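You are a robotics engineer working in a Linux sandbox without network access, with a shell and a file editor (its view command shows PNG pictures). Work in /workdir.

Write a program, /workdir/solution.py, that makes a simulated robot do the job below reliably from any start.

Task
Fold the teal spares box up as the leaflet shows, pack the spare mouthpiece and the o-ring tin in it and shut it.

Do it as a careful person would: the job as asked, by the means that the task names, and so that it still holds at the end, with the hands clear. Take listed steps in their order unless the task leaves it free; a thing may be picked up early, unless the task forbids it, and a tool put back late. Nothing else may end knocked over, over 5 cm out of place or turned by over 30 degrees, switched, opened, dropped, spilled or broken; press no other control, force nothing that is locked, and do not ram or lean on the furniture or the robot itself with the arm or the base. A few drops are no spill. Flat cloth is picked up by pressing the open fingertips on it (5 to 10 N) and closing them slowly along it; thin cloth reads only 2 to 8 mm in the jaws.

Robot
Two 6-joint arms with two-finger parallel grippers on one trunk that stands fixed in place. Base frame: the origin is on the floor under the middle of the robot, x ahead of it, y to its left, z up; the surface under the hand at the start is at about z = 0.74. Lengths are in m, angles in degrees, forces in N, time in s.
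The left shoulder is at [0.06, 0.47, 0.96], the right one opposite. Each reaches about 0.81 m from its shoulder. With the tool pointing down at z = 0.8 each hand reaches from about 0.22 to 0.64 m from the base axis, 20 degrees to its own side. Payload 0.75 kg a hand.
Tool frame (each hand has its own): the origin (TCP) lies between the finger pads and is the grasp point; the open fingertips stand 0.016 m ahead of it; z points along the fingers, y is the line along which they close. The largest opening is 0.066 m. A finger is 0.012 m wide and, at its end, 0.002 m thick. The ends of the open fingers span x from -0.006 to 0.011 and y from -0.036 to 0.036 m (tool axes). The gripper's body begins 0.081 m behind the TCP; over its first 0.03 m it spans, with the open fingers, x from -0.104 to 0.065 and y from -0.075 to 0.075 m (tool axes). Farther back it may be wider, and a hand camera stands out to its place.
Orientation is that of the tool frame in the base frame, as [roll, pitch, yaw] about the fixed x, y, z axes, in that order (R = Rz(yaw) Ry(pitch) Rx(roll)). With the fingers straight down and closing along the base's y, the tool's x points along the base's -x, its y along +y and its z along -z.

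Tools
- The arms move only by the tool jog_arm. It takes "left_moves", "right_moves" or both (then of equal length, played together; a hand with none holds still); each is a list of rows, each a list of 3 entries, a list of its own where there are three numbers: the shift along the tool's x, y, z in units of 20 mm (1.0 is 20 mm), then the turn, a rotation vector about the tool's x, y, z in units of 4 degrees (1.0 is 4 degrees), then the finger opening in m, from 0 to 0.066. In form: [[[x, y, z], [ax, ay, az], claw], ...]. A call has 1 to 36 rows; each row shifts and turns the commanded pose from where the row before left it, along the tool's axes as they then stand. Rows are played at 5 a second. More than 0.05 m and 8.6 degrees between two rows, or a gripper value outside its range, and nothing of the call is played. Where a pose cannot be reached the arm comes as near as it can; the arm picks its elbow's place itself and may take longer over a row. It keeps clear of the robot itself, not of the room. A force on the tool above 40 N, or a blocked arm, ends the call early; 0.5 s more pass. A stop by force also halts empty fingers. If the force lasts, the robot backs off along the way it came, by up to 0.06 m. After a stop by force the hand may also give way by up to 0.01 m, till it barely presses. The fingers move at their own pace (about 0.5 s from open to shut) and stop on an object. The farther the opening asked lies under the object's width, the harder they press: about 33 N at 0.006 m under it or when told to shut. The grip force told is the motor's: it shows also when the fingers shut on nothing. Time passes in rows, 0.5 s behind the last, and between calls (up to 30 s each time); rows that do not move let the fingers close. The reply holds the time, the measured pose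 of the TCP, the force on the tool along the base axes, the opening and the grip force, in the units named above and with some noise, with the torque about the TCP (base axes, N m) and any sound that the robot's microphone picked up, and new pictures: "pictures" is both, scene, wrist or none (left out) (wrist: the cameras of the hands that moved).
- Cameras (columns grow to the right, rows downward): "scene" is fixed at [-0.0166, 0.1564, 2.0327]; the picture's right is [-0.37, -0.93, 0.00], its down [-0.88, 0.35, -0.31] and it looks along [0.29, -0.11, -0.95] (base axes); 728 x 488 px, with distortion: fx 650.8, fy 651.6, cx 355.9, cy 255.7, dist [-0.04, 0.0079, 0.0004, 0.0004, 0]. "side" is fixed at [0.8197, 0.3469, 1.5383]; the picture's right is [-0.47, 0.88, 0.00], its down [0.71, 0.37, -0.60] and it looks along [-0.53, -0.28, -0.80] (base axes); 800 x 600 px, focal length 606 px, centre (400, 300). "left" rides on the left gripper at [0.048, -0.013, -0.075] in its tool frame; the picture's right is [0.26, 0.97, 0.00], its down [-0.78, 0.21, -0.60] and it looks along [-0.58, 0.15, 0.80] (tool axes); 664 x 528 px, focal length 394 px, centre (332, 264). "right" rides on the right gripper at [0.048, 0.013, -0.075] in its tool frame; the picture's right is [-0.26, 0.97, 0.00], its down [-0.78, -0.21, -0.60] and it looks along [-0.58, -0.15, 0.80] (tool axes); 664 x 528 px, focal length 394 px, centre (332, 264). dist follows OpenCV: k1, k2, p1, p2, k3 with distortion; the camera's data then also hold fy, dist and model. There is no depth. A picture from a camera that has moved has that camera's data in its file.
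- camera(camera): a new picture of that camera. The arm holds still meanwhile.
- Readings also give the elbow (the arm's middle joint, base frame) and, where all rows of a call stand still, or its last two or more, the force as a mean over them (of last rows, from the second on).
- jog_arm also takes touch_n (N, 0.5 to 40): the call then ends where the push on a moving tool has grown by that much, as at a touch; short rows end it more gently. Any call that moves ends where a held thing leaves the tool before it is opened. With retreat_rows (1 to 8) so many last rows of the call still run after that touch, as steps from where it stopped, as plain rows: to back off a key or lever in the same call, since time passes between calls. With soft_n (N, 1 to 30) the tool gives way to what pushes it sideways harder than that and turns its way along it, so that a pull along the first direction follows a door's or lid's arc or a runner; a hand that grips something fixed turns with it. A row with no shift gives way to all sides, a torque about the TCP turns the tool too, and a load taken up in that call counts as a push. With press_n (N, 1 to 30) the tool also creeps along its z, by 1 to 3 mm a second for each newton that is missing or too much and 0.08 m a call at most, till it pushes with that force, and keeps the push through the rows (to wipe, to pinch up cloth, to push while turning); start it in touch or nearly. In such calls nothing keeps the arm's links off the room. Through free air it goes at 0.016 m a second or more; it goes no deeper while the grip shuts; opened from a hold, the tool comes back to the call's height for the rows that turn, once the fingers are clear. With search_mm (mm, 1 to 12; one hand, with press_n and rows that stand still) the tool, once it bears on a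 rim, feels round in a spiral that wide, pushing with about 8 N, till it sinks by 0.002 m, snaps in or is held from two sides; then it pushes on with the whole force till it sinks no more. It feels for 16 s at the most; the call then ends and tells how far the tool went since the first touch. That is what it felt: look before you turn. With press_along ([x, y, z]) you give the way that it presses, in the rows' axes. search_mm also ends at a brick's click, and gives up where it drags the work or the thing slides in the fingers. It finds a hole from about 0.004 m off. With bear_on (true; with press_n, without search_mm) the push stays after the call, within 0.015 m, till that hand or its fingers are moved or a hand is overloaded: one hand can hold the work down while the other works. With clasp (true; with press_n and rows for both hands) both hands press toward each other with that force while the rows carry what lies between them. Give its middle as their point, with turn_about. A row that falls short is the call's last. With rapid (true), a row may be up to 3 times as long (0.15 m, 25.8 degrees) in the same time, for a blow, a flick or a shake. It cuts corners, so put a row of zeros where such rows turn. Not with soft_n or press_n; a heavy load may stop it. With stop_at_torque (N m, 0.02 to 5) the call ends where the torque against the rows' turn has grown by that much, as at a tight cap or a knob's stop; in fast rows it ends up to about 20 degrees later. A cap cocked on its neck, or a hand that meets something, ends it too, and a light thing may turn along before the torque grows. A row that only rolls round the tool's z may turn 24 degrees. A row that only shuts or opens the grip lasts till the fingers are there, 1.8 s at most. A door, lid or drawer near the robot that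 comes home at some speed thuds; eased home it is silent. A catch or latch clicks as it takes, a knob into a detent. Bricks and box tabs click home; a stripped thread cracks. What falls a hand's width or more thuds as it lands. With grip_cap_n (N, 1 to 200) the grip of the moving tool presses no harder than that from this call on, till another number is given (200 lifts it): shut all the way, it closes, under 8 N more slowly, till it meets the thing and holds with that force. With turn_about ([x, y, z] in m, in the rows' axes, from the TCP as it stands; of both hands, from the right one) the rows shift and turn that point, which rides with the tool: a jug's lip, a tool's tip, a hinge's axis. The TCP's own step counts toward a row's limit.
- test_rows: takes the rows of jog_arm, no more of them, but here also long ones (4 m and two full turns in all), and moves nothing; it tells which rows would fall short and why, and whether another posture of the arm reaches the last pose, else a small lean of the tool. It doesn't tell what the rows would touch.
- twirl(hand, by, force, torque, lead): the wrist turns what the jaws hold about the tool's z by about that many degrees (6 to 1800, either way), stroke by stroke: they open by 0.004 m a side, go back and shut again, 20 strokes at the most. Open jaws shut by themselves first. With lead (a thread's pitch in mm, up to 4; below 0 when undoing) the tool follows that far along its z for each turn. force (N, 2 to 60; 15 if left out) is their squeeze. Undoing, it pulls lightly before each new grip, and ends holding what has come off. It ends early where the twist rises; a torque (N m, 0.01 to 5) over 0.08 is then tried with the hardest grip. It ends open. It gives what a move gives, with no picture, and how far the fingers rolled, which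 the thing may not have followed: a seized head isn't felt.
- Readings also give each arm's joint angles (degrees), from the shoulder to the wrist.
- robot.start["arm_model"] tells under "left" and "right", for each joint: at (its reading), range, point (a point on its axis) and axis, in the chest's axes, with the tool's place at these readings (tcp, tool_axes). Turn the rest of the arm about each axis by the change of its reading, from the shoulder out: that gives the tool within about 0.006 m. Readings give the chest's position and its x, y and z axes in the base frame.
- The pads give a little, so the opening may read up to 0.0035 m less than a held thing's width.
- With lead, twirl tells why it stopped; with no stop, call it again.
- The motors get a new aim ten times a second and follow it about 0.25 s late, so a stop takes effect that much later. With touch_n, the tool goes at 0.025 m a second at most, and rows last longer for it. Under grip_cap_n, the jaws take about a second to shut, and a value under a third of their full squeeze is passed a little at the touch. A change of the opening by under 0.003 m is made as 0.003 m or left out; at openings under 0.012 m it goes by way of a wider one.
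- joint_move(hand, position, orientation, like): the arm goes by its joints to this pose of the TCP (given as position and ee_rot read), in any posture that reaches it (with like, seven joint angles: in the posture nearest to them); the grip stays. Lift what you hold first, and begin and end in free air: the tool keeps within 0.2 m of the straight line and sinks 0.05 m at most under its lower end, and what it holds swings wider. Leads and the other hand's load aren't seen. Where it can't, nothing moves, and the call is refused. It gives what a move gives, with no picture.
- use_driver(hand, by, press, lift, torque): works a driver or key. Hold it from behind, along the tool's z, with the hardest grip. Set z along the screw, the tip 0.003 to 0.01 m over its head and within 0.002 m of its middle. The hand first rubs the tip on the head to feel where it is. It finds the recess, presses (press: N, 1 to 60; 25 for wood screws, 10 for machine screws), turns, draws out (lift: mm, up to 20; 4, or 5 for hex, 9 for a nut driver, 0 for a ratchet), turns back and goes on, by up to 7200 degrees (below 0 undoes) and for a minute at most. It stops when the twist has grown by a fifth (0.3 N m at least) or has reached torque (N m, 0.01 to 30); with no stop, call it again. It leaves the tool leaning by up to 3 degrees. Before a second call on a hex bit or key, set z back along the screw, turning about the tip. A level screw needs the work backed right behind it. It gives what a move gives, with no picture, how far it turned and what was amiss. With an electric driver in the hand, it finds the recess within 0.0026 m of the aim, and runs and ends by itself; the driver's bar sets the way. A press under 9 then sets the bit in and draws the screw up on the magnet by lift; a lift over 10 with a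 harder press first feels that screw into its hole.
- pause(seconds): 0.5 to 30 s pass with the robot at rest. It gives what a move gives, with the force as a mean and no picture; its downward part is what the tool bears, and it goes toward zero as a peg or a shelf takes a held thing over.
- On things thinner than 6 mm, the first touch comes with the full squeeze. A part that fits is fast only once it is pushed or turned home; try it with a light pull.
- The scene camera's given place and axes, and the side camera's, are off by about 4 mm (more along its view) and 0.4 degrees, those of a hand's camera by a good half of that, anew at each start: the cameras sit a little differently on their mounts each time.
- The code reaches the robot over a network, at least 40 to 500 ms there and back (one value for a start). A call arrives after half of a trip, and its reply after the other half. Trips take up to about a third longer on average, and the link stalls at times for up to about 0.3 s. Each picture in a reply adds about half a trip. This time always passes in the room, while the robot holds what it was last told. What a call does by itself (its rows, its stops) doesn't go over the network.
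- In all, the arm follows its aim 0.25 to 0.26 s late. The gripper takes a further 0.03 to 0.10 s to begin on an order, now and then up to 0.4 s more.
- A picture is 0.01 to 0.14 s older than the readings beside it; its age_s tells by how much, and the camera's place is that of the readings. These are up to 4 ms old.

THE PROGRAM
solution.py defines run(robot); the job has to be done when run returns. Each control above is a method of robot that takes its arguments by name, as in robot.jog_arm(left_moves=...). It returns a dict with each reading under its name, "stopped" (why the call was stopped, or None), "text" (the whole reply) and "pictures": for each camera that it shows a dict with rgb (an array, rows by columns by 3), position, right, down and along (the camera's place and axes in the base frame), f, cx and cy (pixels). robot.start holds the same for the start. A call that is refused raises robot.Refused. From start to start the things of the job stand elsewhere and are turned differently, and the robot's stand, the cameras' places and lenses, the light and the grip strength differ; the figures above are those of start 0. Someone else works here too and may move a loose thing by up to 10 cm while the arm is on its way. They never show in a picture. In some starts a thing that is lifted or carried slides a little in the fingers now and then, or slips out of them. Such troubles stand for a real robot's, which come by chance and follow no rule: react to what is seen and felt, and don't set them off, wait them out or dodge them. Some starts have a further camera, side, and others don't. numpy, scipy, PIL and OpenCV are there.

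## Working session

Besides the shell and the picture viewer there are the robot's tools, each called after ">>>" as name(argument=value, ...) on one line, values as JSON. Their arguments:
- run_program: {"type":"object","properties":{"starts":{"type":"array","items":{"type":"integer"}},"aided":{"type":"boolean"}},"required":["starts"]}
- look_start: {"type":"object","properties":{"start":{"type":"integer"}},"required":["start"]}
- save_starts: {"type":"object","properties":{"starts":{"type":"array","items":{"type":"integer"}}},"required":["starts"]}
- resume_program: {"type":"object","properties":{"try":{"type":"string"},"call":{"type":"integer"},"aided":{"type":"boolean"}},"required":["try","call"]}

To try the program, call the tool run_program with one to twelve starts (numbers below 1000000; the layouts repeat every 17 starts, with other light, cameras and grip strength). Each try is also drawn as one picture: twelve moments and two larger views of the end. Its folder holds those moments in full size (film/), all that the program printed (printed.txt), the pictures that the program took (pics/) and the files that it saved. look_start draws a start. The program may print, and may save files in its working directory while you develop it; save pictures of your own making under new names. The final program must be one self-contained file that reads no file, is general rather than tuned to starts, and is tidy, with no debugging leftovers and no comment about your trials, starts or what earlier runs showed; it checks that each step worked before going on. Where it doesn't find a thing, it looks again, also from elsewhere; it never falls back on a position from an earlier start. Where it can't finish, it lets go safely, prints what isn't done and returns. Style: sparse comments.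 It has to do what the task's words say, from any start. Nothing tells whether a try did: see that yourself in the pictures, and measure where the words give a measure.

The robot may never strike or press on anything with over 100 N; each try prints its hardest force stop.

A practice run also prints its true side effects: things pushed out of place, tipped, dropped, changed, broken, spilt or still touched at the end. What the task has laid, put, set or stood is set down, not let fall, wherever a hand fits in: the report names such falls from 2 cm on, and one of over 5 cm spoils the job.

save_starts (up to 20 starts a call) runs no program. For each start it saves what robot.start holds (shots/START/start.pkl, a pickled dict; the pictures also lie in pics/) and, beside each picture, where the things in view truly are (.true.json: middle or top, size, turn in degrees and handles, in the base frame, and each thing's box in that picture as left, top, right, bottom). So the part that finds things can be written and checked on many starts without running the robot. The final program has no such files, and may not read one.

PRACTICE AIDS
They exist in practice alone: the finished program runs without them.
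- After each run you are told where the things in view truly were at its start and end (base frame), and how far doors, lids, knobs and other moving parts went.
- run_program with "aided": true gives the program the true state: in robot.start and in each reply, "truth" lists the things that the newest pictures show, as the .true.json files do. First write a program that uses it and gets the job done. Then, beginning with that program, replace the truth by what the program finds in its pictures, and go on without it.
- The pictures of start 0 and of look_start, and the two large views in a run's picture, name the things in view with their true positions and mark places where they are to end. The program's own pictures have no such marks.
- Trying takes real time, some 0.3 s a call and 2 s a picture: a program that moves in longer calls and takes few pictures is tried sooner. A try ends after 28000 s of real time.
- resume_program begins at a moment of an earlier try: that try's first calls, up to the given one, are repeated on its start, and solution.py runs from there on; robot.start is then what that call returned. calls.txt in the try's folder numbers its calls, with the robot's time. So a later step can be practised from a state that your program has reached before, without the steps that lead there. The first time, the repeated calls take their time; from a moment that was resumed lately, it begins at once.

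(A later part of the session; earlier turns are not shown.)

```bash
cd /workdir && cat src/e_job.py
```

```text
# ---------------------------------------------------------------- the job

HOME = np.array([345.0, -10.0, 0.0])
LID_DOWN, LID_UP = HOME - [0, 30, 0], HOME + [0, 40, 0]
FRONT_GRIP = tip([8, -57.3, 34], turn(Y, -45) @ aim(90, 91, 90), push=-6 * Z)
ITEMS = ('mouthpiece', 'tin')


def rising(angle):
    return np.array([0.0, cos(angle), sin(angle)])


def level_tip(side, d, w, inward=0.0, up=0.0, dip=83, gap=0.0, finger=1):
    """A fingertip (1: the lower, -1: the upper) with its edge along u, d toward that hand's side of the box."""
    return tip([0, side * d, w], aim(-90 * side, dip, -90 * side), gap, side * finger, push=(0, -side * inward, up))


def side_tip(s, d, w, inward=0.0, up=0.0, gap=OPEN):
    """The corner of the outer fingertip, d toward a side wall."""
    R = turn(Y, 7 * s) @ aim(-90 * s, 50)
    return tip([s * d, s * 40, w], R, gap, 1, CORNER, (-s * inward, 0, up))


def swept(at, hinge, radius, angle, inward, along, **more):
    """The fingertip on an arc round a hinge; it pushes toward the hinge and along the arc."""
    c, s = cos(angle), sin(angle)
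    return at(hinge + radius * c, radius * s - 0.8, inward * c + along * s, along * c - inward * s, **more)


def pressing(u, v, heading, dip=50, against=(0, 0)):
    return tip([u, v, CARD - 1], aim(heading, dip), across=CORNER, push=(*against, -13))


def overbend(angle, wanted, usual):
    """Card springs back, so a fold is taken beyond its aim; farther if the usual amount just fell short."""
    return usual + 1.2 * (wanted - angle) * (angle > wanted - 14)


def flap_grip(back, lid, flap, gap=0.0, depth=18, off=0):
    return on('flap', tip([0, 271.7 - depth, off], aim(-90, 0, -90), gap), back=back, lid=lid, flap=flap)


def flap_grips(start, end):
    return [flap_grip(*angles) for angles in np.linspace(start, end, 2 + int(max(abs(np.subtract(end, start))) / 7))]


class Job(Bench):
    def __init__(self, robot):
        super().__init__(robot)
        self.tries, self.pressed, self.gripping = 0, 0, False

    def until(self, what, done, act, outcomes=(), tries=3):
        """Repeats an action until the pictures show that it has worked."""
        for self.tries in range(tries):
            if done():
                return
            try:
                self.look(*act(), 'scene', outcomes=[{}, *outcomes])
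            except Failed as trouble:
                print('%s: %s' % (what, trouble))
                self.let_go()
                self.gripping = False
                self.look_round(self.watch, self.stand_back, self.overlook, outcomes=[{}, *outcomes])
        if not done():
            raise Failed('could not ' + what)

    def lies_at(self, place):
        return (abs(self.box.place - place) < [12, 12, 5]).all()

    def begin(self):
        for hand, arm in self.arms.items():
            self.place(hand, tip([360, 470 * arm.side, 1000], aim(0, 70), OPEN))
        self.look_round(self.stand_back, self.overlook, span=180)
        self.items = {item: self.spot(item, 'scene') for item in ITEMS}
        self.survey(2)

    def clear_way(self):
        """Sets the two spares aside if they lie where the blank or the hands will go."""
        for item, x in zip(ITEMS, (390, 330)):
            seen = self.spot(item, 'scene')
            if seen is not None:
                self.items[item] = seen

            def aside():
                return self.items.get(item) is not None and not -262 < self.items[item][1] < 300

            def move_it():
                hand = self.pick(item)
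                goal = self.arms[hand].goal
                place = [x, 325 if hand == 'left' else -278, goal.p[2] - 0.5]
                self.carry(item, hand, goal._replace(p=np.array(place)), 45)
                return hand,

            self.until('set the %s aside' % item, aside, move_it, tries=4)

    def drag(self, target):
        """Slides the open blank under two fingertips."""
        def stage():
            self.watch()
            start = self.box.place
            change = (target - start) / max(1, abs(target[2] - start[2]) / 60)
            ways = {}
            for hand, arm in self.arms.items():
                offset = np.clip(370 - start[0], -40, 40) * X + turn(Z, -change[2] / 2) @ Y * 80 * arm.side
                points = [turn(Z, t * change[2]) @ offset + np.r_[(start + t * change)[:2], TABLE + CARD - 1]
                          for t in np.linspace(0, 1, 2 + int(max(abs(change) / [6, 6, 2])))]
                pushes = [-6 * Z] + [3.5 * unit(b - a) - 6 * Z for a, b in zip(points, points[1:])]
                ways[hand] = [tip(p, aim(-90 * arm.side, 62), across=CORNER, push=f) for p, f in zip(points, pushes)]
            self.swing(**{h: shifted(way[0], 85 * Z) for h, way in ways.items()})
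            self.check('scene')
            self.move(**{h: shifted(way[0], 5 * Z) for h, way in ways.items()})
            self.move(8, **{h: [shifted(way[0], 0), way[0]] for h, way in ways.items()})
            self.move(**ways)
            lags = {h: (way[-1].p - self.arms[h].here().p) * [1, 1, 0] for h, way in ways.items()}
            self.move(4, **{h: way[-1]._replace(p=way[-1].p + np.clip(lags[h], -15, 15)) for h, way in ways.items()})
            self.box.moved_to(start + change, 8.0)
            self.watch()
            return HANDS

        self.until('slide the blank into reach', lambda: self.lies_at(target), stage, tries=5)

    def pry(self, hand, at, edge, *lifts):
        """Lands a fingertip beside a flat edge, slides it against it and lifts the edge by friction.

        Each lift but the last is held for a while; the gap that it leaves lets the fingertip in farther."""
        for lift in lifts:
            self.go(**{hand: [at(edge + 9, 15), at(edge + 5.5, 3)]})
            self.go(2, 2, **{hand: [at(edge + 4.5, 0), at(edge + 4.5, -0.5, 0, -5)]})
            self.go(2, 2, **{hand: [at(edge, -0.5, 5, -5), at(edge, -0.5, 7.5, -5)]})
            self.go(6, **{hand: lift})
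            if lift is not lifts[-1]:
                self.wait(8)
                self.go(3, **{hand: [lift[-2], shifted(lift[-3], 0)]})

    def fold_side(self, s, place):
        """A side wall has to lean inward a little; else its ear gives way when the front wall is rolled over it."""
        (hand, other), name = HANDS[::s], named('side', s)
        at, hold = partial(side_tip, s), pressing(-39 * s, 38 * s, 90 * s, 53, (4 * s, 0))

        def get_ready(d, w):
            self.drag(place)
            self.approach(**{hand: at(d, w), other: shifted(hold, 30 * Z)})
            self.hold_down(other, hold)

        def lift_edge():
            get_ready(145, 40)
            self.pry(hand, at, 135, [swept(at, 81, 54, a, 4.5, 1 + a / 20) for a in range(0, 33, 4)])
            self.go(**{hand: [at(135, 34), at(147, 34)]})
            self.rise(other, height=50)
            return hand,

        def fold():
            angle = self.box[name]
            top = min(overbend(angle, 94, 158), 170)
            way = [swept(at, 81, 42, a, 0, 2, gap=np.interp(a, [80, 110], [OPEN, 35])) for a in np.linspace(84, top, 7)]
            if angle < 45:
                get_ready(145, 40)
                self.go(**{hand: [at(143, 10), at(141, 2)]})
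                way[:0] = [at(139, -0.5), at(132, -0.5, 2)] + [at(79 + 54 * cos(a), 54 * sin(a) - 11, 2, 1.5)
                                                                for a in range(22, 71, 12)]
            else:
                get_ready(115, 85)
                way[:0] = [at(115, 42)]
            self.go(**{hand: way})
            self.wait(10)
            self.go(**{hand: [swept(at, 81, 42, 115, 0, 0, gap=45), at(81, 42), at(105, 42), at(105, 85)]})
            self.watch()
            return HANDS

        self.until('lift a side wall', lambda: self.box[name] > 2.5, lift_edge, [{name: 8}], tries=8)
        self.until('fold a side wall', lambda: self.box[name] > 90.5, fold,
                   [{name: a, named('front ear', s): -7, named('back ear', s): -7} for a in (25, 55, 92)], tries=5)

    def fold_ear(self, s, end):
        (hand, other), name = HANDS[::end], named('back ear' if end > 0 else 'front ear', s)
        hold = pressing(0, -140 * end, 90 * end)

        def grip(a, gap=0.0, w=37):
            lean = 37 * cos(min(self.box[named('side', s)], 91))
            return from_above([s * (81 + lean - 31 * sin(a)), end * (57.2 + 31 * cos(a)), w], s * end * (a - 90), gap)

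        def fold():
            self.drag(HOME)
            self.approach(**{hand: grip(self.box[name], 36, 85), other: shifted(hold, 30 * Z)})
            angle = self.box[name]
            top = overbend(angle, 88, 150)
            self.hold_down(other, hold)
            self.go(**{hand: [grip(angle, 36, 65), grip(angle, 36)]})
            self.grip(hand, 0)
            self.go(**{hand: [grip(a) for a in np.linspace(angle, top, 15)]})
            self.wait(8)
            self.go(**{hand: [grip(a) for a in np.linspace(top, 88, 7)]})
            self.grip(hand, 30)
            self.watch()
            return HANDS

        self.until('fold an ear', lambda: self.box[name] > 83, fold, [{name: 45}, {name: 86}], tries=4)

    def fold_front(self):
        at, hold = partial(level_tip, -1), pressing(0, 47, -90, 48)
        edge = partial(at, gap=OPEN)
        closed = {'front': 90, 'top': 90, 'inner': 90}

        def lift_edge():
            self.drag(HOME)
            self.approach(right=edge(182, 50), left=shifted(hold, 80 * Z))
            self.hold_down('left', hold._replace(push=hold.push - 4 * Y))
            lift = [swept(edge, 116, 55.5, a, 4, 0.6 + a / 60) for a in range(0, 56, 5)]
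            self.pry('right', edge, 171.5, lift[:6], lift)
            self.go(right=[edge(165, 52), edge(200, 60)])
            self.rise('left')
            return 'right',

        def roll():
            self.drag(HOME)
            self.approach(right=at(190, 50, dip=48), left=shifted(hold, 80 * Z))
            self.hold_down('left', hold)
            if self.box['front'] < 25:
                self.go(right=at(180, 4, dip=48))
                self.go(10, right=[at(d, w, dip=dip) for d, w, dip in (
                    (165, 3, 48), (158, 26, 44), (146, 48, 40), (128, 70, 38), (100, 85, 38), (75, 90, 38))])
                self.go(right=at(120, 75, dip=38))
            self.go(right=at(150, 40, dip=38))
            self.go(10, right=[at(125, 28, dip=37), at(100, 30, dip=35), at(82, 36.5, 1, 0.5, 32),
                               at(74, 40, 2, 0.5, 30), at(66, 42, 2.5, 0, 30)])
            self.go(rows=3, right=at(71, 42, 2, 0, 28, 28))
            # The lower finger backs the front wall. The upper one rolls the inner wall over, from the crease
            # outward, so that the first of the two creases bends first.
            self.go(6, 3, right=[at(*row, finger=-1) for row in (
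                (48, 68, 3, -1, 32, 30), (37, 64, 3, -2, 47, 35), (28, 54, 2, -3, 67, 37),
                (25, 39, 1, -3, 84, 37), (31, 23, 0, -3, 93, 32), (40, 13, -1, -3, 97, 25))])
            self.wait(6)
            self.go(rows=8, right=at(59, 15, 0, -1, 97))
            self.grip('right', 0)
            for force in (12, 17, 21, 24, 27):
                if self.clicks < 2:
                    self.go(rows=3, right=at(59, 15, 0, -force, 97))
            self.go(right=at(59, 14, 0, -3, 97))
            self.grip('right', 26)
            self.go(right=at(70, 90, dip=90, gap=26), left=[pressing(0, 49, -90, 45)._replace(push=0 * Z),
                                                           shifted(hold, [0, 15, 90])])
            self.watch()
            return HANDS

        def press_home():
            top = from_above([0, -56, 55.5], 90, 0)
            self.approach(right=shifted(top, 35 * Z))
            self.go(right=shifted(top, 4 * Z))
            for force in (6, 15, 22)[:2 + (self.clicks < 2)]:
                self.go(3, 3, right=top._replace(push=-force * Z))
            self.watch()
            self.pressed += 1
            return HANDS

        def latch():
            if self.box['front'] > 84:
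                return press_home()
            self.clicks = self.pressed = 0
            return roll()

        self.clear_way()
        self.until('lift the front wall', lambda: sum(self.box[h] for h in closed) > 8, lift_edge,
                   [{'front': 0, 'top': 10, 'inner': 8}], tries=8)
        self.until('latch the front wall', lambda: self.box['front'] > 84 and self.pressed > (self.clicks < 2), latch,
                   [{'front': 30, 'top': 11, 'inner': 8}, {'front': 50, 'top': 50, 'inner': 55}, closed],
                   tries=8)
        self.box.lock({**closed, **{named(part, s): 90 for part in ('side', 'front ear') for s in (1, -1)}})

    def slide(self, target, **poses):
        """The right hand takes the box by its front wall and slides it; the left may go along."""
        if not self.gripping:
            self.approach(right=shifted(FRONT_GRIP, 55 * Z, 30))
            self.go(right=shifted(FRONT_GRIP, 0, 30))
            self.gripping = 3 < self.grip('right', 0) < 12
            if not self.gripping:
                raise Failed('the front wall was missed')
        if not self.lies_at(target):
            poses['right'] = FRONT_GRIP._replace(push=-Z)
            self.move(**{h: [self.world(p, place) for place in np.linspace(self.box.place, target, 10)]
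                         for h, p in poses.items()})
            self.box.moved_to(target)
        self.go(right=FRONT_GRIP)

    def lid_angles(self):
        return [self.box[h] for h in ('back', 'lid', 'flap')]

    def pinch_flap(self):
        self.approach(left=flap_grip(*self.lid_angles(), 44, -35))
        self.go(left=[flap_grip(*self.lid_angles(), 44, depth) for depth in (-15, 18)])
        self.grip('left', 0)
        return self.lid_angles()

    def leave_flap(self, *angles):
        self.grip('left', 36)
        self.go(left=flap_grip(*angles, 36, -30))
        return 'left',

    def get_under_lid(self):
        at = partial(level_tip, 1, gap=50)
        self.slide(LID_DOWN)
        self.approach(left=at(282, 60))
        if flap_grip(*self.lid_angles(), depth=-16).p[2] > 8:
            self.go(left=[at(284, 30, dip=54), at(278, 1.5, dip=54)])
            self.go(6, left=[at(262, 1.5, dip=54), at(255, 12, dip=47), at(250, 32, dip=36), at(246, 53, dip=28)])
        else:
            lift = [swept(at, 113.7, r, a, push, 1, dip=dip) for a, r, push, dip in (
                (1, 158, 4, 83), (2, 158, 4, 83), (3, 158, 4, 82), (4, 157.5, 4, 80), (7, 157, 4, 70), (10, 156, 4, 57),
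                (13, 155, 4, 45), (16, 153, 3, 37), (19, 149, 1.5, 31), (22, 143, 0, 28))]
            self.pry('left', at, 271.7, [swept(at, 113.7, 158, a, 4, 1) for a in range(1, 12, 2)], lift)
        self.look('left', 'scene', outcomes=[{}, {'back': 12, 'lid': 10, 'flap': 4}])
        if self.box['back'] + self.box['lid'] < 14:
            self.go(left=at(284, 58, dip=50))
            return None
        self.go(6, left=flap_grip(12, 10, 8, 30, off=13))
        self.go(rows=4, left=flap_grip(12, 10, 8))
        return 12, 10, 8

    def raise_back(self):
        self.slide(self.box.place)
        angles = self.pinch_flap() if self.box['back'] + self.box['lid'] > 25 else self.get_under_lid()
        if angles is None:
            return 'left',
        self.go(left=flap_grips(angles, (50, 18, 0)))
        self.slide(LID_UP, left=flap_grip(50, 18, 0))
        self.go(left=flap_grips((50, 18, 0), (84, 25, -10)))
        self.wait(6)
        self.go(left=flap_grips((84, 25, -10), (54, 60, 0)))
        self.wait(6)
        self.go(left=flap_grips((54, 60, 0), (50, 28, 0)))
        return self.leave_flap(50, 28, 0)

    def fold_wing(self, s):
        name = named('wing', s)

        def grip(a, gap=0.0, out=0):
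            pose = tip([s * 115.5, 191.7, 0], aim(-90 - 15 * s, 0, -90 * s), gap)
            return on(name, shifted(pose, -out * pose.R[:, 2]), back=self.box['back'], lid=self.box['lid'], **{name: a})

        def fold():
            self.slide(LID_UP)
            self.approach(left=grip(self.box[name], 44, 95))
            angle = self.box[name]
            top = overbend(angle, 88, 153)
            self.go(left=[grip(angle, 44, 70), grip(angle, 44)])
            self.grip('left', 0)
            self.go(left=[grip(a) for a in np.linspace(angle, top, 16)])
            self.wait(8)
            self.go(left=[grip(a) for a in np.linspace(top, 95, 7)])
            self.grip('left', 26)
            self.go(left=[grip(95, 26, 95), grip(95, 44, 95)])
            return 'left',

        self.until('fold a wing', lambda: self.box[name] > 83, fold, [{name: 45}, {name: 88}], tries=4)

    def fold_flap(self):
        """The flap is creased only so far that it still presses on the front wall and keeps the lid shut."""
        self.slide(LID_UP)
        angles = self.pinch_flap()
        top = overbend(angles[2], 58, 108)
        self.go(left=flap_grips(angles, (20, 9, top)))
        self.wait(7)
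        self.go(left=flap_grips((20, 9, top), (54, 12, 60)))
        self.wait(2)
        self.go(left=flap_grips((54, 12, 60), (40, 15, 62)))
        return self.leave_flap(40, 15, 62)

    def fold_lid(self):
        self.clear_way()
        self.until('raise the back wall', lambda: self.box['back'] > 30 and self.box['lid'] > 15, self.raise_back,
                   [{'back': 20, 'lid': 5, 'flap': 0}, {'back': 45, 'lid': 25, 'flap': 0}], tries=8)
        for s in (1, -1):
            self.fold_wing(s)
        self.until('fold the flap', lambda: self.box['flap'] > 50, self.fold_flap,
                   [{'back': 32, 'lid': 22, 'flap': a} for a in (30, 60)])
        self.move(left=shifted(self.arms['left'].goal, 30 * Z))
        self.slide(HOME)
        self.go(right=shifted(FRONT_GRIP, 0))
        self.grip('right', 30)
        self.gripping = False
        self.watch()
        self.look(*HANDS, 'scene')

    def in_box(self, item):
        """The item's u and v; infinite if it has been lost from sight."""
        if self.items.get(item) is None:
            return np.full(2, np.inf)
        return (turn(Z, -self.box.place[2]) @ (self.items[item] - self.box.place))[:2]

    def nudge(self, item):
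        """Slides a thing that has fallen against a wall away from it; the jaws close along that wall."""
        u, v = self.in_box(item)
        if abs(u) - 52 > -24 - v:
            pose, shift = from_above([np.clip(u, -62, 62), np.clip(v, -7, 10), 9], 0, 56), -np.sign(u) * 25 * X
        else:
            pose, shift = from_above([np.clip(u, -32, 32), max(v, -37), 9], 90, 56), 28 * Y
        self.fly(right=shifted(pose, 70 * Z))
        self.go(6, right=pose)
        width = self.grip('right', 0, 12)
        self.go(4, right=[shifted(pose, way, 0) for way in (3 * Z, 3 * Z + shift, shift)])
        self.grip('right', min(width + 8, 56))
        self.rise('right')

    def pack(self, item):
        def inside():
            return (abs(self.in_box(item)) < [81, 50]).all()

        def clear():
            """Out of the way of the wings and the flap."""
            u, v = self.in_box(item)
            return abs(u) < 52 and v > -24

        def look_in():
            self.rise('right')
            self.fly(right=from_above([0, -10, 130], 0, OPEN))
            self.items[item] = self.spot(item, 'right', self.box.place)

        def put_in():
            self.watch()
            self.check(*HANDS)
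            if self.tries:
                look_in()
                if inside():
                    return 'right',
                self.watch()
            taken = self.in_box('mouthpiece')[0] if item == 'tin' else 30
            pose = from_above([-np.copysign(np.clip(58 - abs(taken), 30, 48), taken), 3, CARD + 3], 0, 0)
            hand = self.pick(item)
            self.carry(item, hand, self.world(pose), 210 if hand == 'left' else 90)
            return hand,

        def make_room():
            self.watch()
            look_in()
            if inside() and not clear():
                self.nudge(item)
                look_in()
            return 'right',

        self.until('pack the ' + item, inside, put_in, tries=6)
        try:
            self.until('move the %s off the wall' % item, clear, make_room, tries=4)
        except Failed as trouble:
            print('Going on: %s.' % trouble)
        self.rise('left', height=215)

    def shut(self):
        """The left hand rolls the lid forward; the right steadies the box and steers the flap in."""
        hinge = np.array([0, 59.7, CARD / 2])

        def lid_tips(back, lid, on_lid=0.0, on_back=0.0):
            # The fingers stay high enough for the gripper's body to clear the table.
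            radius = max(40, (54 - 54 * sin(back)) / sin(min(back + lid, 90)))
            upper = hinge + 54 * rising(back) + radius * rising(back + lid) + 1.2 * rising(back + lid - 90)
            span = upper - hinge - [0, 1.2, 41]
            dip, gap = max(np.degrees(np.arctan2(-span[1], span[2])), 22), np.linalg.norm(span)
            if back < 90:
                dip, gap = 22, np.clip(upper[2] - 38, 0, 50)
            return tip(upper, aim(-90, dip, -90), gap, -1, push=on_lid * rising(back + lid + 90) - on_back * Y)

        def right_tips(v, w, push=0 * Z):
            return tip([0, v, w], aim(90, 38), 50, push=push)

        def on_flap(lid, flap, push=0.0, radius=24, off=0):
            point = hinge + 54 * Z + 111.8 * rising(90 + lid) + radius * rising(90 + lid + flap)
            return right_tips(*(point + (2 + off) * rising(lid + flap))[1:], push * rising(180 + lid + flap))

        self.watch()
        self.fly(right=right_tips(-110, 100), left=shifted(lid_tips(*self.lid_angles()[:2]), [0, 135, 70]))
        self.check(*HANDS)
        back, lid, flap = self.lid_angles()
        start = shifted(lid_tips(back, lid), 25 * Y)
        self.go(right=[right_tips(-80, 44), right_tips(-62.5, 44)], left=[shifted(start, 60 * Y), start])
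        self.go(left=[lid_tips(*row) for row in np.linspace((back, lid, 0), (90, 34, 1.5), 9)],
                right=right_tips(-62.5, 44, 1.5 * Y))
        self.go(left=[lid_tips(90, a, 2, 2) for a in range(36, 57, 5)], right=right_tips(-62.5, 44, 3 * Y))
        self.go(left=lid_tips(90, 56, 2), right=[right_tips(-95, 50), right_tips(-100, 95), on_flap(56, flap, off=10)])
        self.go(left=lid_tips(90, 56, 1.5, 2), right=[on_flap(56, a, (a - flap) / 13) for a in np.linspace(flap, 104, 7)])
        tuck = [(60, 105, 3.4, 24), (64, 105, 3.4, 24), (68, 104, 3.4, 23), (72, 102, 3.4, 22), (75, 100, 3.2, 21)]
        self.go(rows=2, left=[lid_tips(90, row[0], 4, 2) for row in tuck], right=[on_flap(*row) for row in tuck])
        self.go(left=lid_tips(90, 76, 4), right=[right_tips(-75, 74), right_tips(-80, 44), right_tips(-62.5, 44)])
        self.go(left=[lid_tips(90, a, 4, 2) for a in (79, 83, 87, 90)] + [lid_tips(90, 90, 8, 2)],
                right=right_tips(-62.5, 44, 2 * Y))
        self.wait(8)
        self.go(left=[shifted(lid_tips(90, 90), shift) for shift in (0, [0, 10, 8], [0, 40, 70])],
                right=[right_tips(-62.5, 44), right_tips(-70, 44), right_tips(-110, 90)])
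        self.watch()
        self.wait(5)
        return HANDS

    def steps(self):
        def sides():
            # Turned like this, the blank leaves room for a hand beside either side wall.
            place = np.array([np.clip(self.box.place[0], 338, 375), -15, 25])
            self.drag(place)
            self.survey()
            for s in (1, -1):
                self.fold_side(s, place)

        def ears():
            for end in (-1, 1):
                for s in (1, -1):
                    self.fold_ear(s, end)

        def shut():
            self.until('shut the lid', lambda: self.box['back'] + self.box['lid'] > 172, self.shut,
                       [{'back': 55, 'lid': 50, 'flap': 62}, {'back': 80, 'lid': 75, 'flap': 85},
                        {'back': 89, 'lid': 91, 'flap': 88}], tries=4)

        return [('find the box', self.begin), ('make room', self.clear_way), ('fold the side walls', sides),
                ('fold the ears', ears), ('latch the front wall', self.fold_front),
                ('fold the back wall, wings and flap', self.fold_lid),
                *(('pack the ' + item, partial(self.pack, item)) for item in ITEMS), ('shut the lid', shut)]


def run(robot):
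    job = Job(robot)
    steps = job.steps()
    try:
        while steps:
            steps[0][1]()
            del steps[0]
        print('The box is folded, packed and shut.')
    except (Failed, robot.Refused) as trouble:
        print('Stopped: %s. Not done: %s.' % (trouble, '; '.join(what for what, _ in steps)))
        try:
            job.let_go()
        except (Failed, robot.Refused) as trouble:
            print('The hands could not be taken clear: %s.' % trouble)
```

```bash
cd /workdir && cat src/b_box.py src/d_bench.py
```

```text
# ---------------------------------------------------------------- the box
# Box frame: u across the box, v toward the lid, w up from the table. Names end in the sign of u.

CARD = 1.6
Panel = namedtuple('Panel', 'parent pivot axis outline')


def make_panels():
    def strip(near, v0, far, v1):
        return [(-near, v0), (near, v0), (far, v1), (-far, v1)]

    flat = {'base': (None, (0, 0), X, strip(81, -59.6, 81, 59.6)),
            'front': ('base', (0, -59.6), -X, strip(79.4, -59.6, 79.4, -113.7)),
            'top': ('front', (0, -113.7), -X, strip(78.6, -113.7, 78.6, -118.3)),
            'inner': ('top', (0, -118.3), -X, strip(78.6, -118.3, 75.7, -171.5)),
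            'back': ('base', (0, 59.6), X, strip(79.4, 59.6, 79.4, 113.7)),
            'lid': ('back', (0, 113.7), X, strip(77.5, 113.7, 77.5, 225.5)),
            'flap': ('lid', (0, 225.5), X, strip(73, 225.5, 61.4, 271.7))}
    outlines = {'side': [(81, -58), (135, -58), (135, 58), (81, 58)],
                'front ear': [(82.5, -57.2), (133.5, -57.2), (133.5, -97.5), (123.5, -117.8), (82.5, -117.8)],
                'back ear': [(82.5, 57.2), (133.5, 57.2), (133.5, 95.4), (123.5, 115.4), (82.5, 115.4)],
                'wing': [(77.5, 118), (87.9, 120.2), (100.4, 130), (112.9, 147.3), (124.3, 169.4),
                         (124.3, 202), (77.5, 220.7)]}
    for s in (1, -1):
        hinges = {'side': ('base', (81 * s, 0), -s * Y), 'front ear': (named('side', s), (0, -57.2), -X),
                  'back ear': (named('side', s), (0, 57.2), X), 'wing': ('lid', (77.5 * s, 0), -s * Y)}
        for part, hinge in hinges.items():
            flat[named(part, s)] = hinge + ([(s * u, v) for u, v in outlines[part]],)
    panels = {}
    for name, (parent, pivot, axis, outline) in flat.items():
        outline = np.array(outline, float)
        if cv2.contourArea(outline.astype(np.float32), oriented=True) < 0:
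            outline = outline[::-1]
        panels[name] = Panel(parent, np.r_[pivot, 0.0], axis, np.c_[outline, np.zeros(len(outline))])
    return panels


def named(part, s):
    return part + ('+' if s > 0 else '-')


def spin(vector):
    return cv2.Rodrigues(np.radians(np.asarray(vector, float)))[0]


PANELS = make_panels()
HINGES = list(PANELS)[1:]
SHAPE = 3 + len(HINGES)


def placements(shape):
    """Each panel's rotation and shift, from the box's x, y, yaw and hinge angles."""
    placed = {'base': (spin(Z * shape[2]), np.array([shape[0], shape[1], TABLE + CARD / 2]))}
    for name, angle in zip(HINGES, shape[3:]):
        panel = PANELS[name]
        R, t = placed[panel.parent]
        fold = spin(panel.axis * angle)
        placed[name] = R @ fold, t + R @ (panel.pivot - fold @ panel.pivot)
    return np.array([R for R, _ in placed.values()]), np.array([t for _, t in placed.values()])


def first_hit(placed, origin, rays):
    """How far along each ray the box is met; inf where it is missed."""
    depth = np.full((len(PANELS), len(rays)), np.inf)
    for i, (panel, R, t) in enumerate(zip(PANELS.values(), *placed)):
        o, d = (origin - t) @ R, rays @ R
        s = -o[2] / np.where(abs(d[:, 2]) < 1e-9, 1e-9, d[:, 2])
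        at = o + s[:, None] * d
        inward = np.cross(Z, np.roll(panel.outline, -1, 0) - panel.outline)
        inside = (at @ inward.T >= (inward * panel.outline).sum(1)).all(1) & (s > 0)
        depth[i, inside] = s[inside]
    return depth.min(0)


def rim_points(spacing=4.0):
    """Points along all outlines: their panel, place, direction and whether the card is cut there."""
    owner, points, ways = [], [], []
    for i, panel in enumerate(PANELS.values()):
        for a, b in zip(panel.outline, np.roll(panel.outline, -1, 0)):
            n = int(np.linalg.norm(b - a) / spacing)
            for point in np.linspace(a, b, 2 * n + 1)[1::2]:
                on_tab = point[1] < -171 and 25 < abs(point[0]) < 65
                if not on_tab:
                    owner.append(i), points.append(point), ways.append(unit(b - a))
    beyond = np.array(points) + 2 * np.cross(ways, Z) - Z
    cut = np.isinf(first_hit(placements(np.zeros(SHAPE)), Z * (TABLE + CARD / 2 + 1), beyond))
    return np.array(owner), np.array(points), np.array(ways), cut


RIM_OWNER, RIM, RIM_WAY, RIM_CUT = rim_points()


def on(panel, pose, **angles):
    """A pose given on the flat blank, carried along with its panel."""
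    R, t = (m[list(PANELS).index(panel)] for m in placements([0, 0, 0] + [angles.get(h, 0) for h in HINGES]))
    return Pose(R @ pose.p + t - TABLE * Z, R @ pose.R, pose.gap, R @ pose.push)


# ---------------------------------------------------------------- moving and looking round the box

TUBE = 29.0


def shifted(pose, shift, gap=None):
    return Pose(pose.p + shift, pose.R, pose.gap if gap is None else gap)


def from_above(point, heading, gap):
    return tip(point, aim(heading, 90), gap)


class Bench(Motion):
    """Poses are given in the frame of the box, as far as it is known."""

    def __init__(self, robot):
        super().__init__(robot)
        self.box = Tracker(self)
        self.items, self.off_centre = {}, np.zeros(3)

    def world(self, pose, place=None):
        x, y, yaw = self.box.place if place is None else place
        Q = turn(Z, yaw)
        return Pose(Q @ pose.p + [x, y, TABLE], Q @ pose.R, pose.gap, Q @ pose.push)

    def go(self, step=25.0, rows=1, **ways):
        self.move(step, rows, **{h: [self.world(p) for p in ([w] if isinstance(w, Pose) else w)]
                                 for h, w in ways.items()})

    def fly(self, **poses):
        self.swing(**{h: self.world(p) for h, p in poses.items()})

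    def rise(self, *hands, height=105):
        """Takes the push off the hands and lifts them straight up, above the box's walls."""
        arms = [self.arms[h] for h in hands]
        self.move(**{arm.name: [shifted(arm.goal, 0), arm.raised(arm.goal, height)] for arm in arms})

    def approach(self, **poses):
        """Comes to the poses from above and looks once more before anything is touched."""
        self.rise(*poses)
        self.fly(**{h: shifted(p, max(105 - p.p[2], 0) * Z) for h, p in poses.items()})
        self.go(**poses)
        self.check(*[h for h, p in poses.items() if p.gap > 0] or ['scene'])

    def hold_down(self, hand, pose):
        self.go(**{hand: shifted(pose, 4 * Z)})
        self.go(4, **{hand: [shifted(pose, 0), pose]})

    def let_go(self, tries=3):
        """Opens both hands a little and takes them up and away from the box."""
        try:
            for hand, arm in self.arms.items():
                self.move(**{hand: shifted(arm.goal, 0)})
                self.grip(hand, min(max(arm.read.gap, arm.goal.gap) + 22, OPEN))
                if arm.goal.p[2] < TABLE + 200:
                    self.move(**{hand: shifted(arm.goal, 20 * Z - 45 * arm.goal.R[:, 2])})
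            self.rise(*HANDS, height=200)
        except Failed:
            if tries == 1:
                raise
            self.let_go(tries - 1)

    def stand_back(self):
        """Leaves the fixed camera a free view."""
        self.rise(*HANDS, height=220)
        self.swing(**{h: tip([360, 470 * arm.side, 1000], aim(0, 70), OPEN) for h, arm in self.arms.items()})

    def overlook(self):
        self.rise(*HANDS, height=220)
        self.swing(**{h: tip([360, 200 * arm.side, 980], aim(-90 * arm.side, 75), OPEN) for h, arm in self.arms.items()})

    def watch(self):
        """Both hands' cameras look at the box from their sides."""
        self.rise(*HANDS, height=130)
        heights = {'left': 140 + 2.5 * min(self.box['back'], 30), 'right': 140}
        self.fly(**{h: tip([0, arm.side * heights[h], heights[h]], aim(-90 * arm.side, 62), OPEN)
                    for h, arm in self.arms.items()})

    def picture(self, camera):
        return Picture(camera, self.robot.camera(camera=camera)['pictures'][camera])

    def look(self, *cameras, outcomes=(), span=45):
        """Brings the estimate up to date; if the pictures don't fit it, the box is sought anew, turned within a span."""
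        pictures = {camera: self.picture(camera) for camera in cameras}
        if span < 180 and self.box.update(list(pictures.values()), outcomes):
            return
        pictures['scene'] = pictures.get('scene') or self.picture('scene')
        before = self.box.place
        self.box.search(pictures.values() if span == 180 else [pictures['scene']], span)
        if not self.box.update(list(pictures.values()), outcomes):
            self.box.moved_to(before)
            raise Failed('the box was not recognised')

    def look_round(self, *stands, **how):
        """Looks from one stand after another until the box is recognised."""
        for stand in stands:
            stand()
            try:
                return self.look(*HANDS, 'scene', **how)
            except Failed as trouble:
                print('Looking again: %s.' % trouble)
        raise Failed('the box was not found')

    def check(self, *cameras):
        before = self.box.place
        self.look(*cameras)
        if (abs(self.box.place - before) > [20, 20, 8]).any():
            raise Failed('the box has moved')

    def survey(self, count=4):
        """Views of the flat blank from several sides tell how each arm truly stands."""
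        views = [([0, 70, 140], 62, 0), ([30, 40, 80], 80, 90), ([-40, 30, 70], 50, -10), ([0, 70, 90], 42, 90)]
        self.watch()
        for hand, arm in self.arms.items():
            middle = np.r_[np.clip(self.box.place[:2], [340, -60], [400, 60]), TABLE]
            for point, dip, roll in views[:count] + views[:1]:
                R = aim(-90 * arm.side, dip, -roll * arm.side)
                self.swing(**{hand: tip(middle + np.multiply(point, [1, arm.side, 1]), R, OPEN)})
                self.look(hand)
            self.watch()

    def spot(self, item, camera, near=None):
        picture = self.picture(camera)
        window = ((220, -520), (640, 560)) if near is None else (near[:2] - 100, near[:2] + 100)
        finder = picture.find_tin if item == 'tin' else picture.find_mouthpiece
        return finder(self.box.camera(picture), *window)

    def sightings(self, item):
        """Where it was seen last, where the fixed camera sees it, and then where the hands' cameras do."""
        yield self.items.pop(item, None)
        self.stand_back()
        yield self.spot(item, 'scene')
        for hand, arm in self.arms.items():
            for y in (380, 230, 80):
                self.stand_back()
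                self.swing(**{hand: from_above([280, y * arm.side, TABLE + 230], 0, OPEN)})
                place = self.spot(item, hand)
                self.stand_back()
                yield place

    def pick(self, item):
        """Takes the item from above; gives the hand that holds it."""
        for place in self.sightings(item):
            if place is None:
                continue
            hand = 'left' if place[1] > self.box.place[1] else 'right'
            self.rise(hand, height=220 if self.box['back'] > 15 else 120)
            for height in (130, 70):
                heading = place[2] % 180 - 180 * (hand == 'left') if item == 'mouthpiece' else 0
                self.swing(**{hand: from_above([*place[:2], TABLE + height], heading, OPEN)})
                place = self.spot(item, hand, place)
                if place is None:
                    break
            else:
                self.items[item] = place
                self.grasp(item, hand, heading)
                return hand
        raise Failed('the %s was not found' % item)

    def grasp(self, item, hand, heading):
        """The mouthpiece is taken across its tube; on the wider flange it would roll out of the jaws."""
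        place = self.items[item]
        offsets, gap = ((12, 16), 54) if item == 'mouthpiece' else ((0,), 62)
        for offset in offsets:
            shift = offset * turn(Z, place[2]) @ X
            pose = from_above(np.r_[place[:2], TABLE + 3.5] + shift, heading, gap)
            self.move(12, **{hand: [shifted(self.arms[hand].goal, 0, gap), shifted(pose, 35 * Z), pose]})
            self.off_centre = shift @ pose.R
            if self.grip(hand, 0, 16) < TUBE + 5 or offset == offsets[-1]:
                break
            self.grip(hand, gap)
        if self.arms[hand].read.gap < EMPTY:
            raise Failed('the %s was missed' % item)

    def carry(self, item, hand, pose, height):
        """Sets the held item down at the pose, by way of the given height, and looks where it lies."""
        arm = self.arms[hand]
        self.items[item] = None
        start, width, pose = arm.goal, arm.read.gap, shifted(pose, pose.R @ self.off_centre)
        way = [arm.raised(p, height) for p in (start, between(start, pose, 0.5), pose)]
        try:
            for target in way + [arm.raised(pose, min(height, 90)), shifted(pose, 22 * Z)]:
                self.move(15, **{hand: target})
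                if arm.read.gap < EMPTY:
                    raise Failed('the %s slipped from the fingers' % item)
            # A thing that has rolled over in the jaws hangs lower.
            self.move(8, **{hand: shifted(pose, np.clip(width - arm.read.gap, 0, 13) * Z)})
        except Failed:
            if arm.read.gap >= EMPTY:
                self.move(15, **{hand: [arm.raised(arm.goal, height), way[0], start]})
            raise
        self.grip(hand, min(arm.read.gap + 12, OPEN))
        self.rise(hand, height=90)
        self.grip(hand, OPEN)
        self.items[item] = self.spot(item, hand, pose.p)
```

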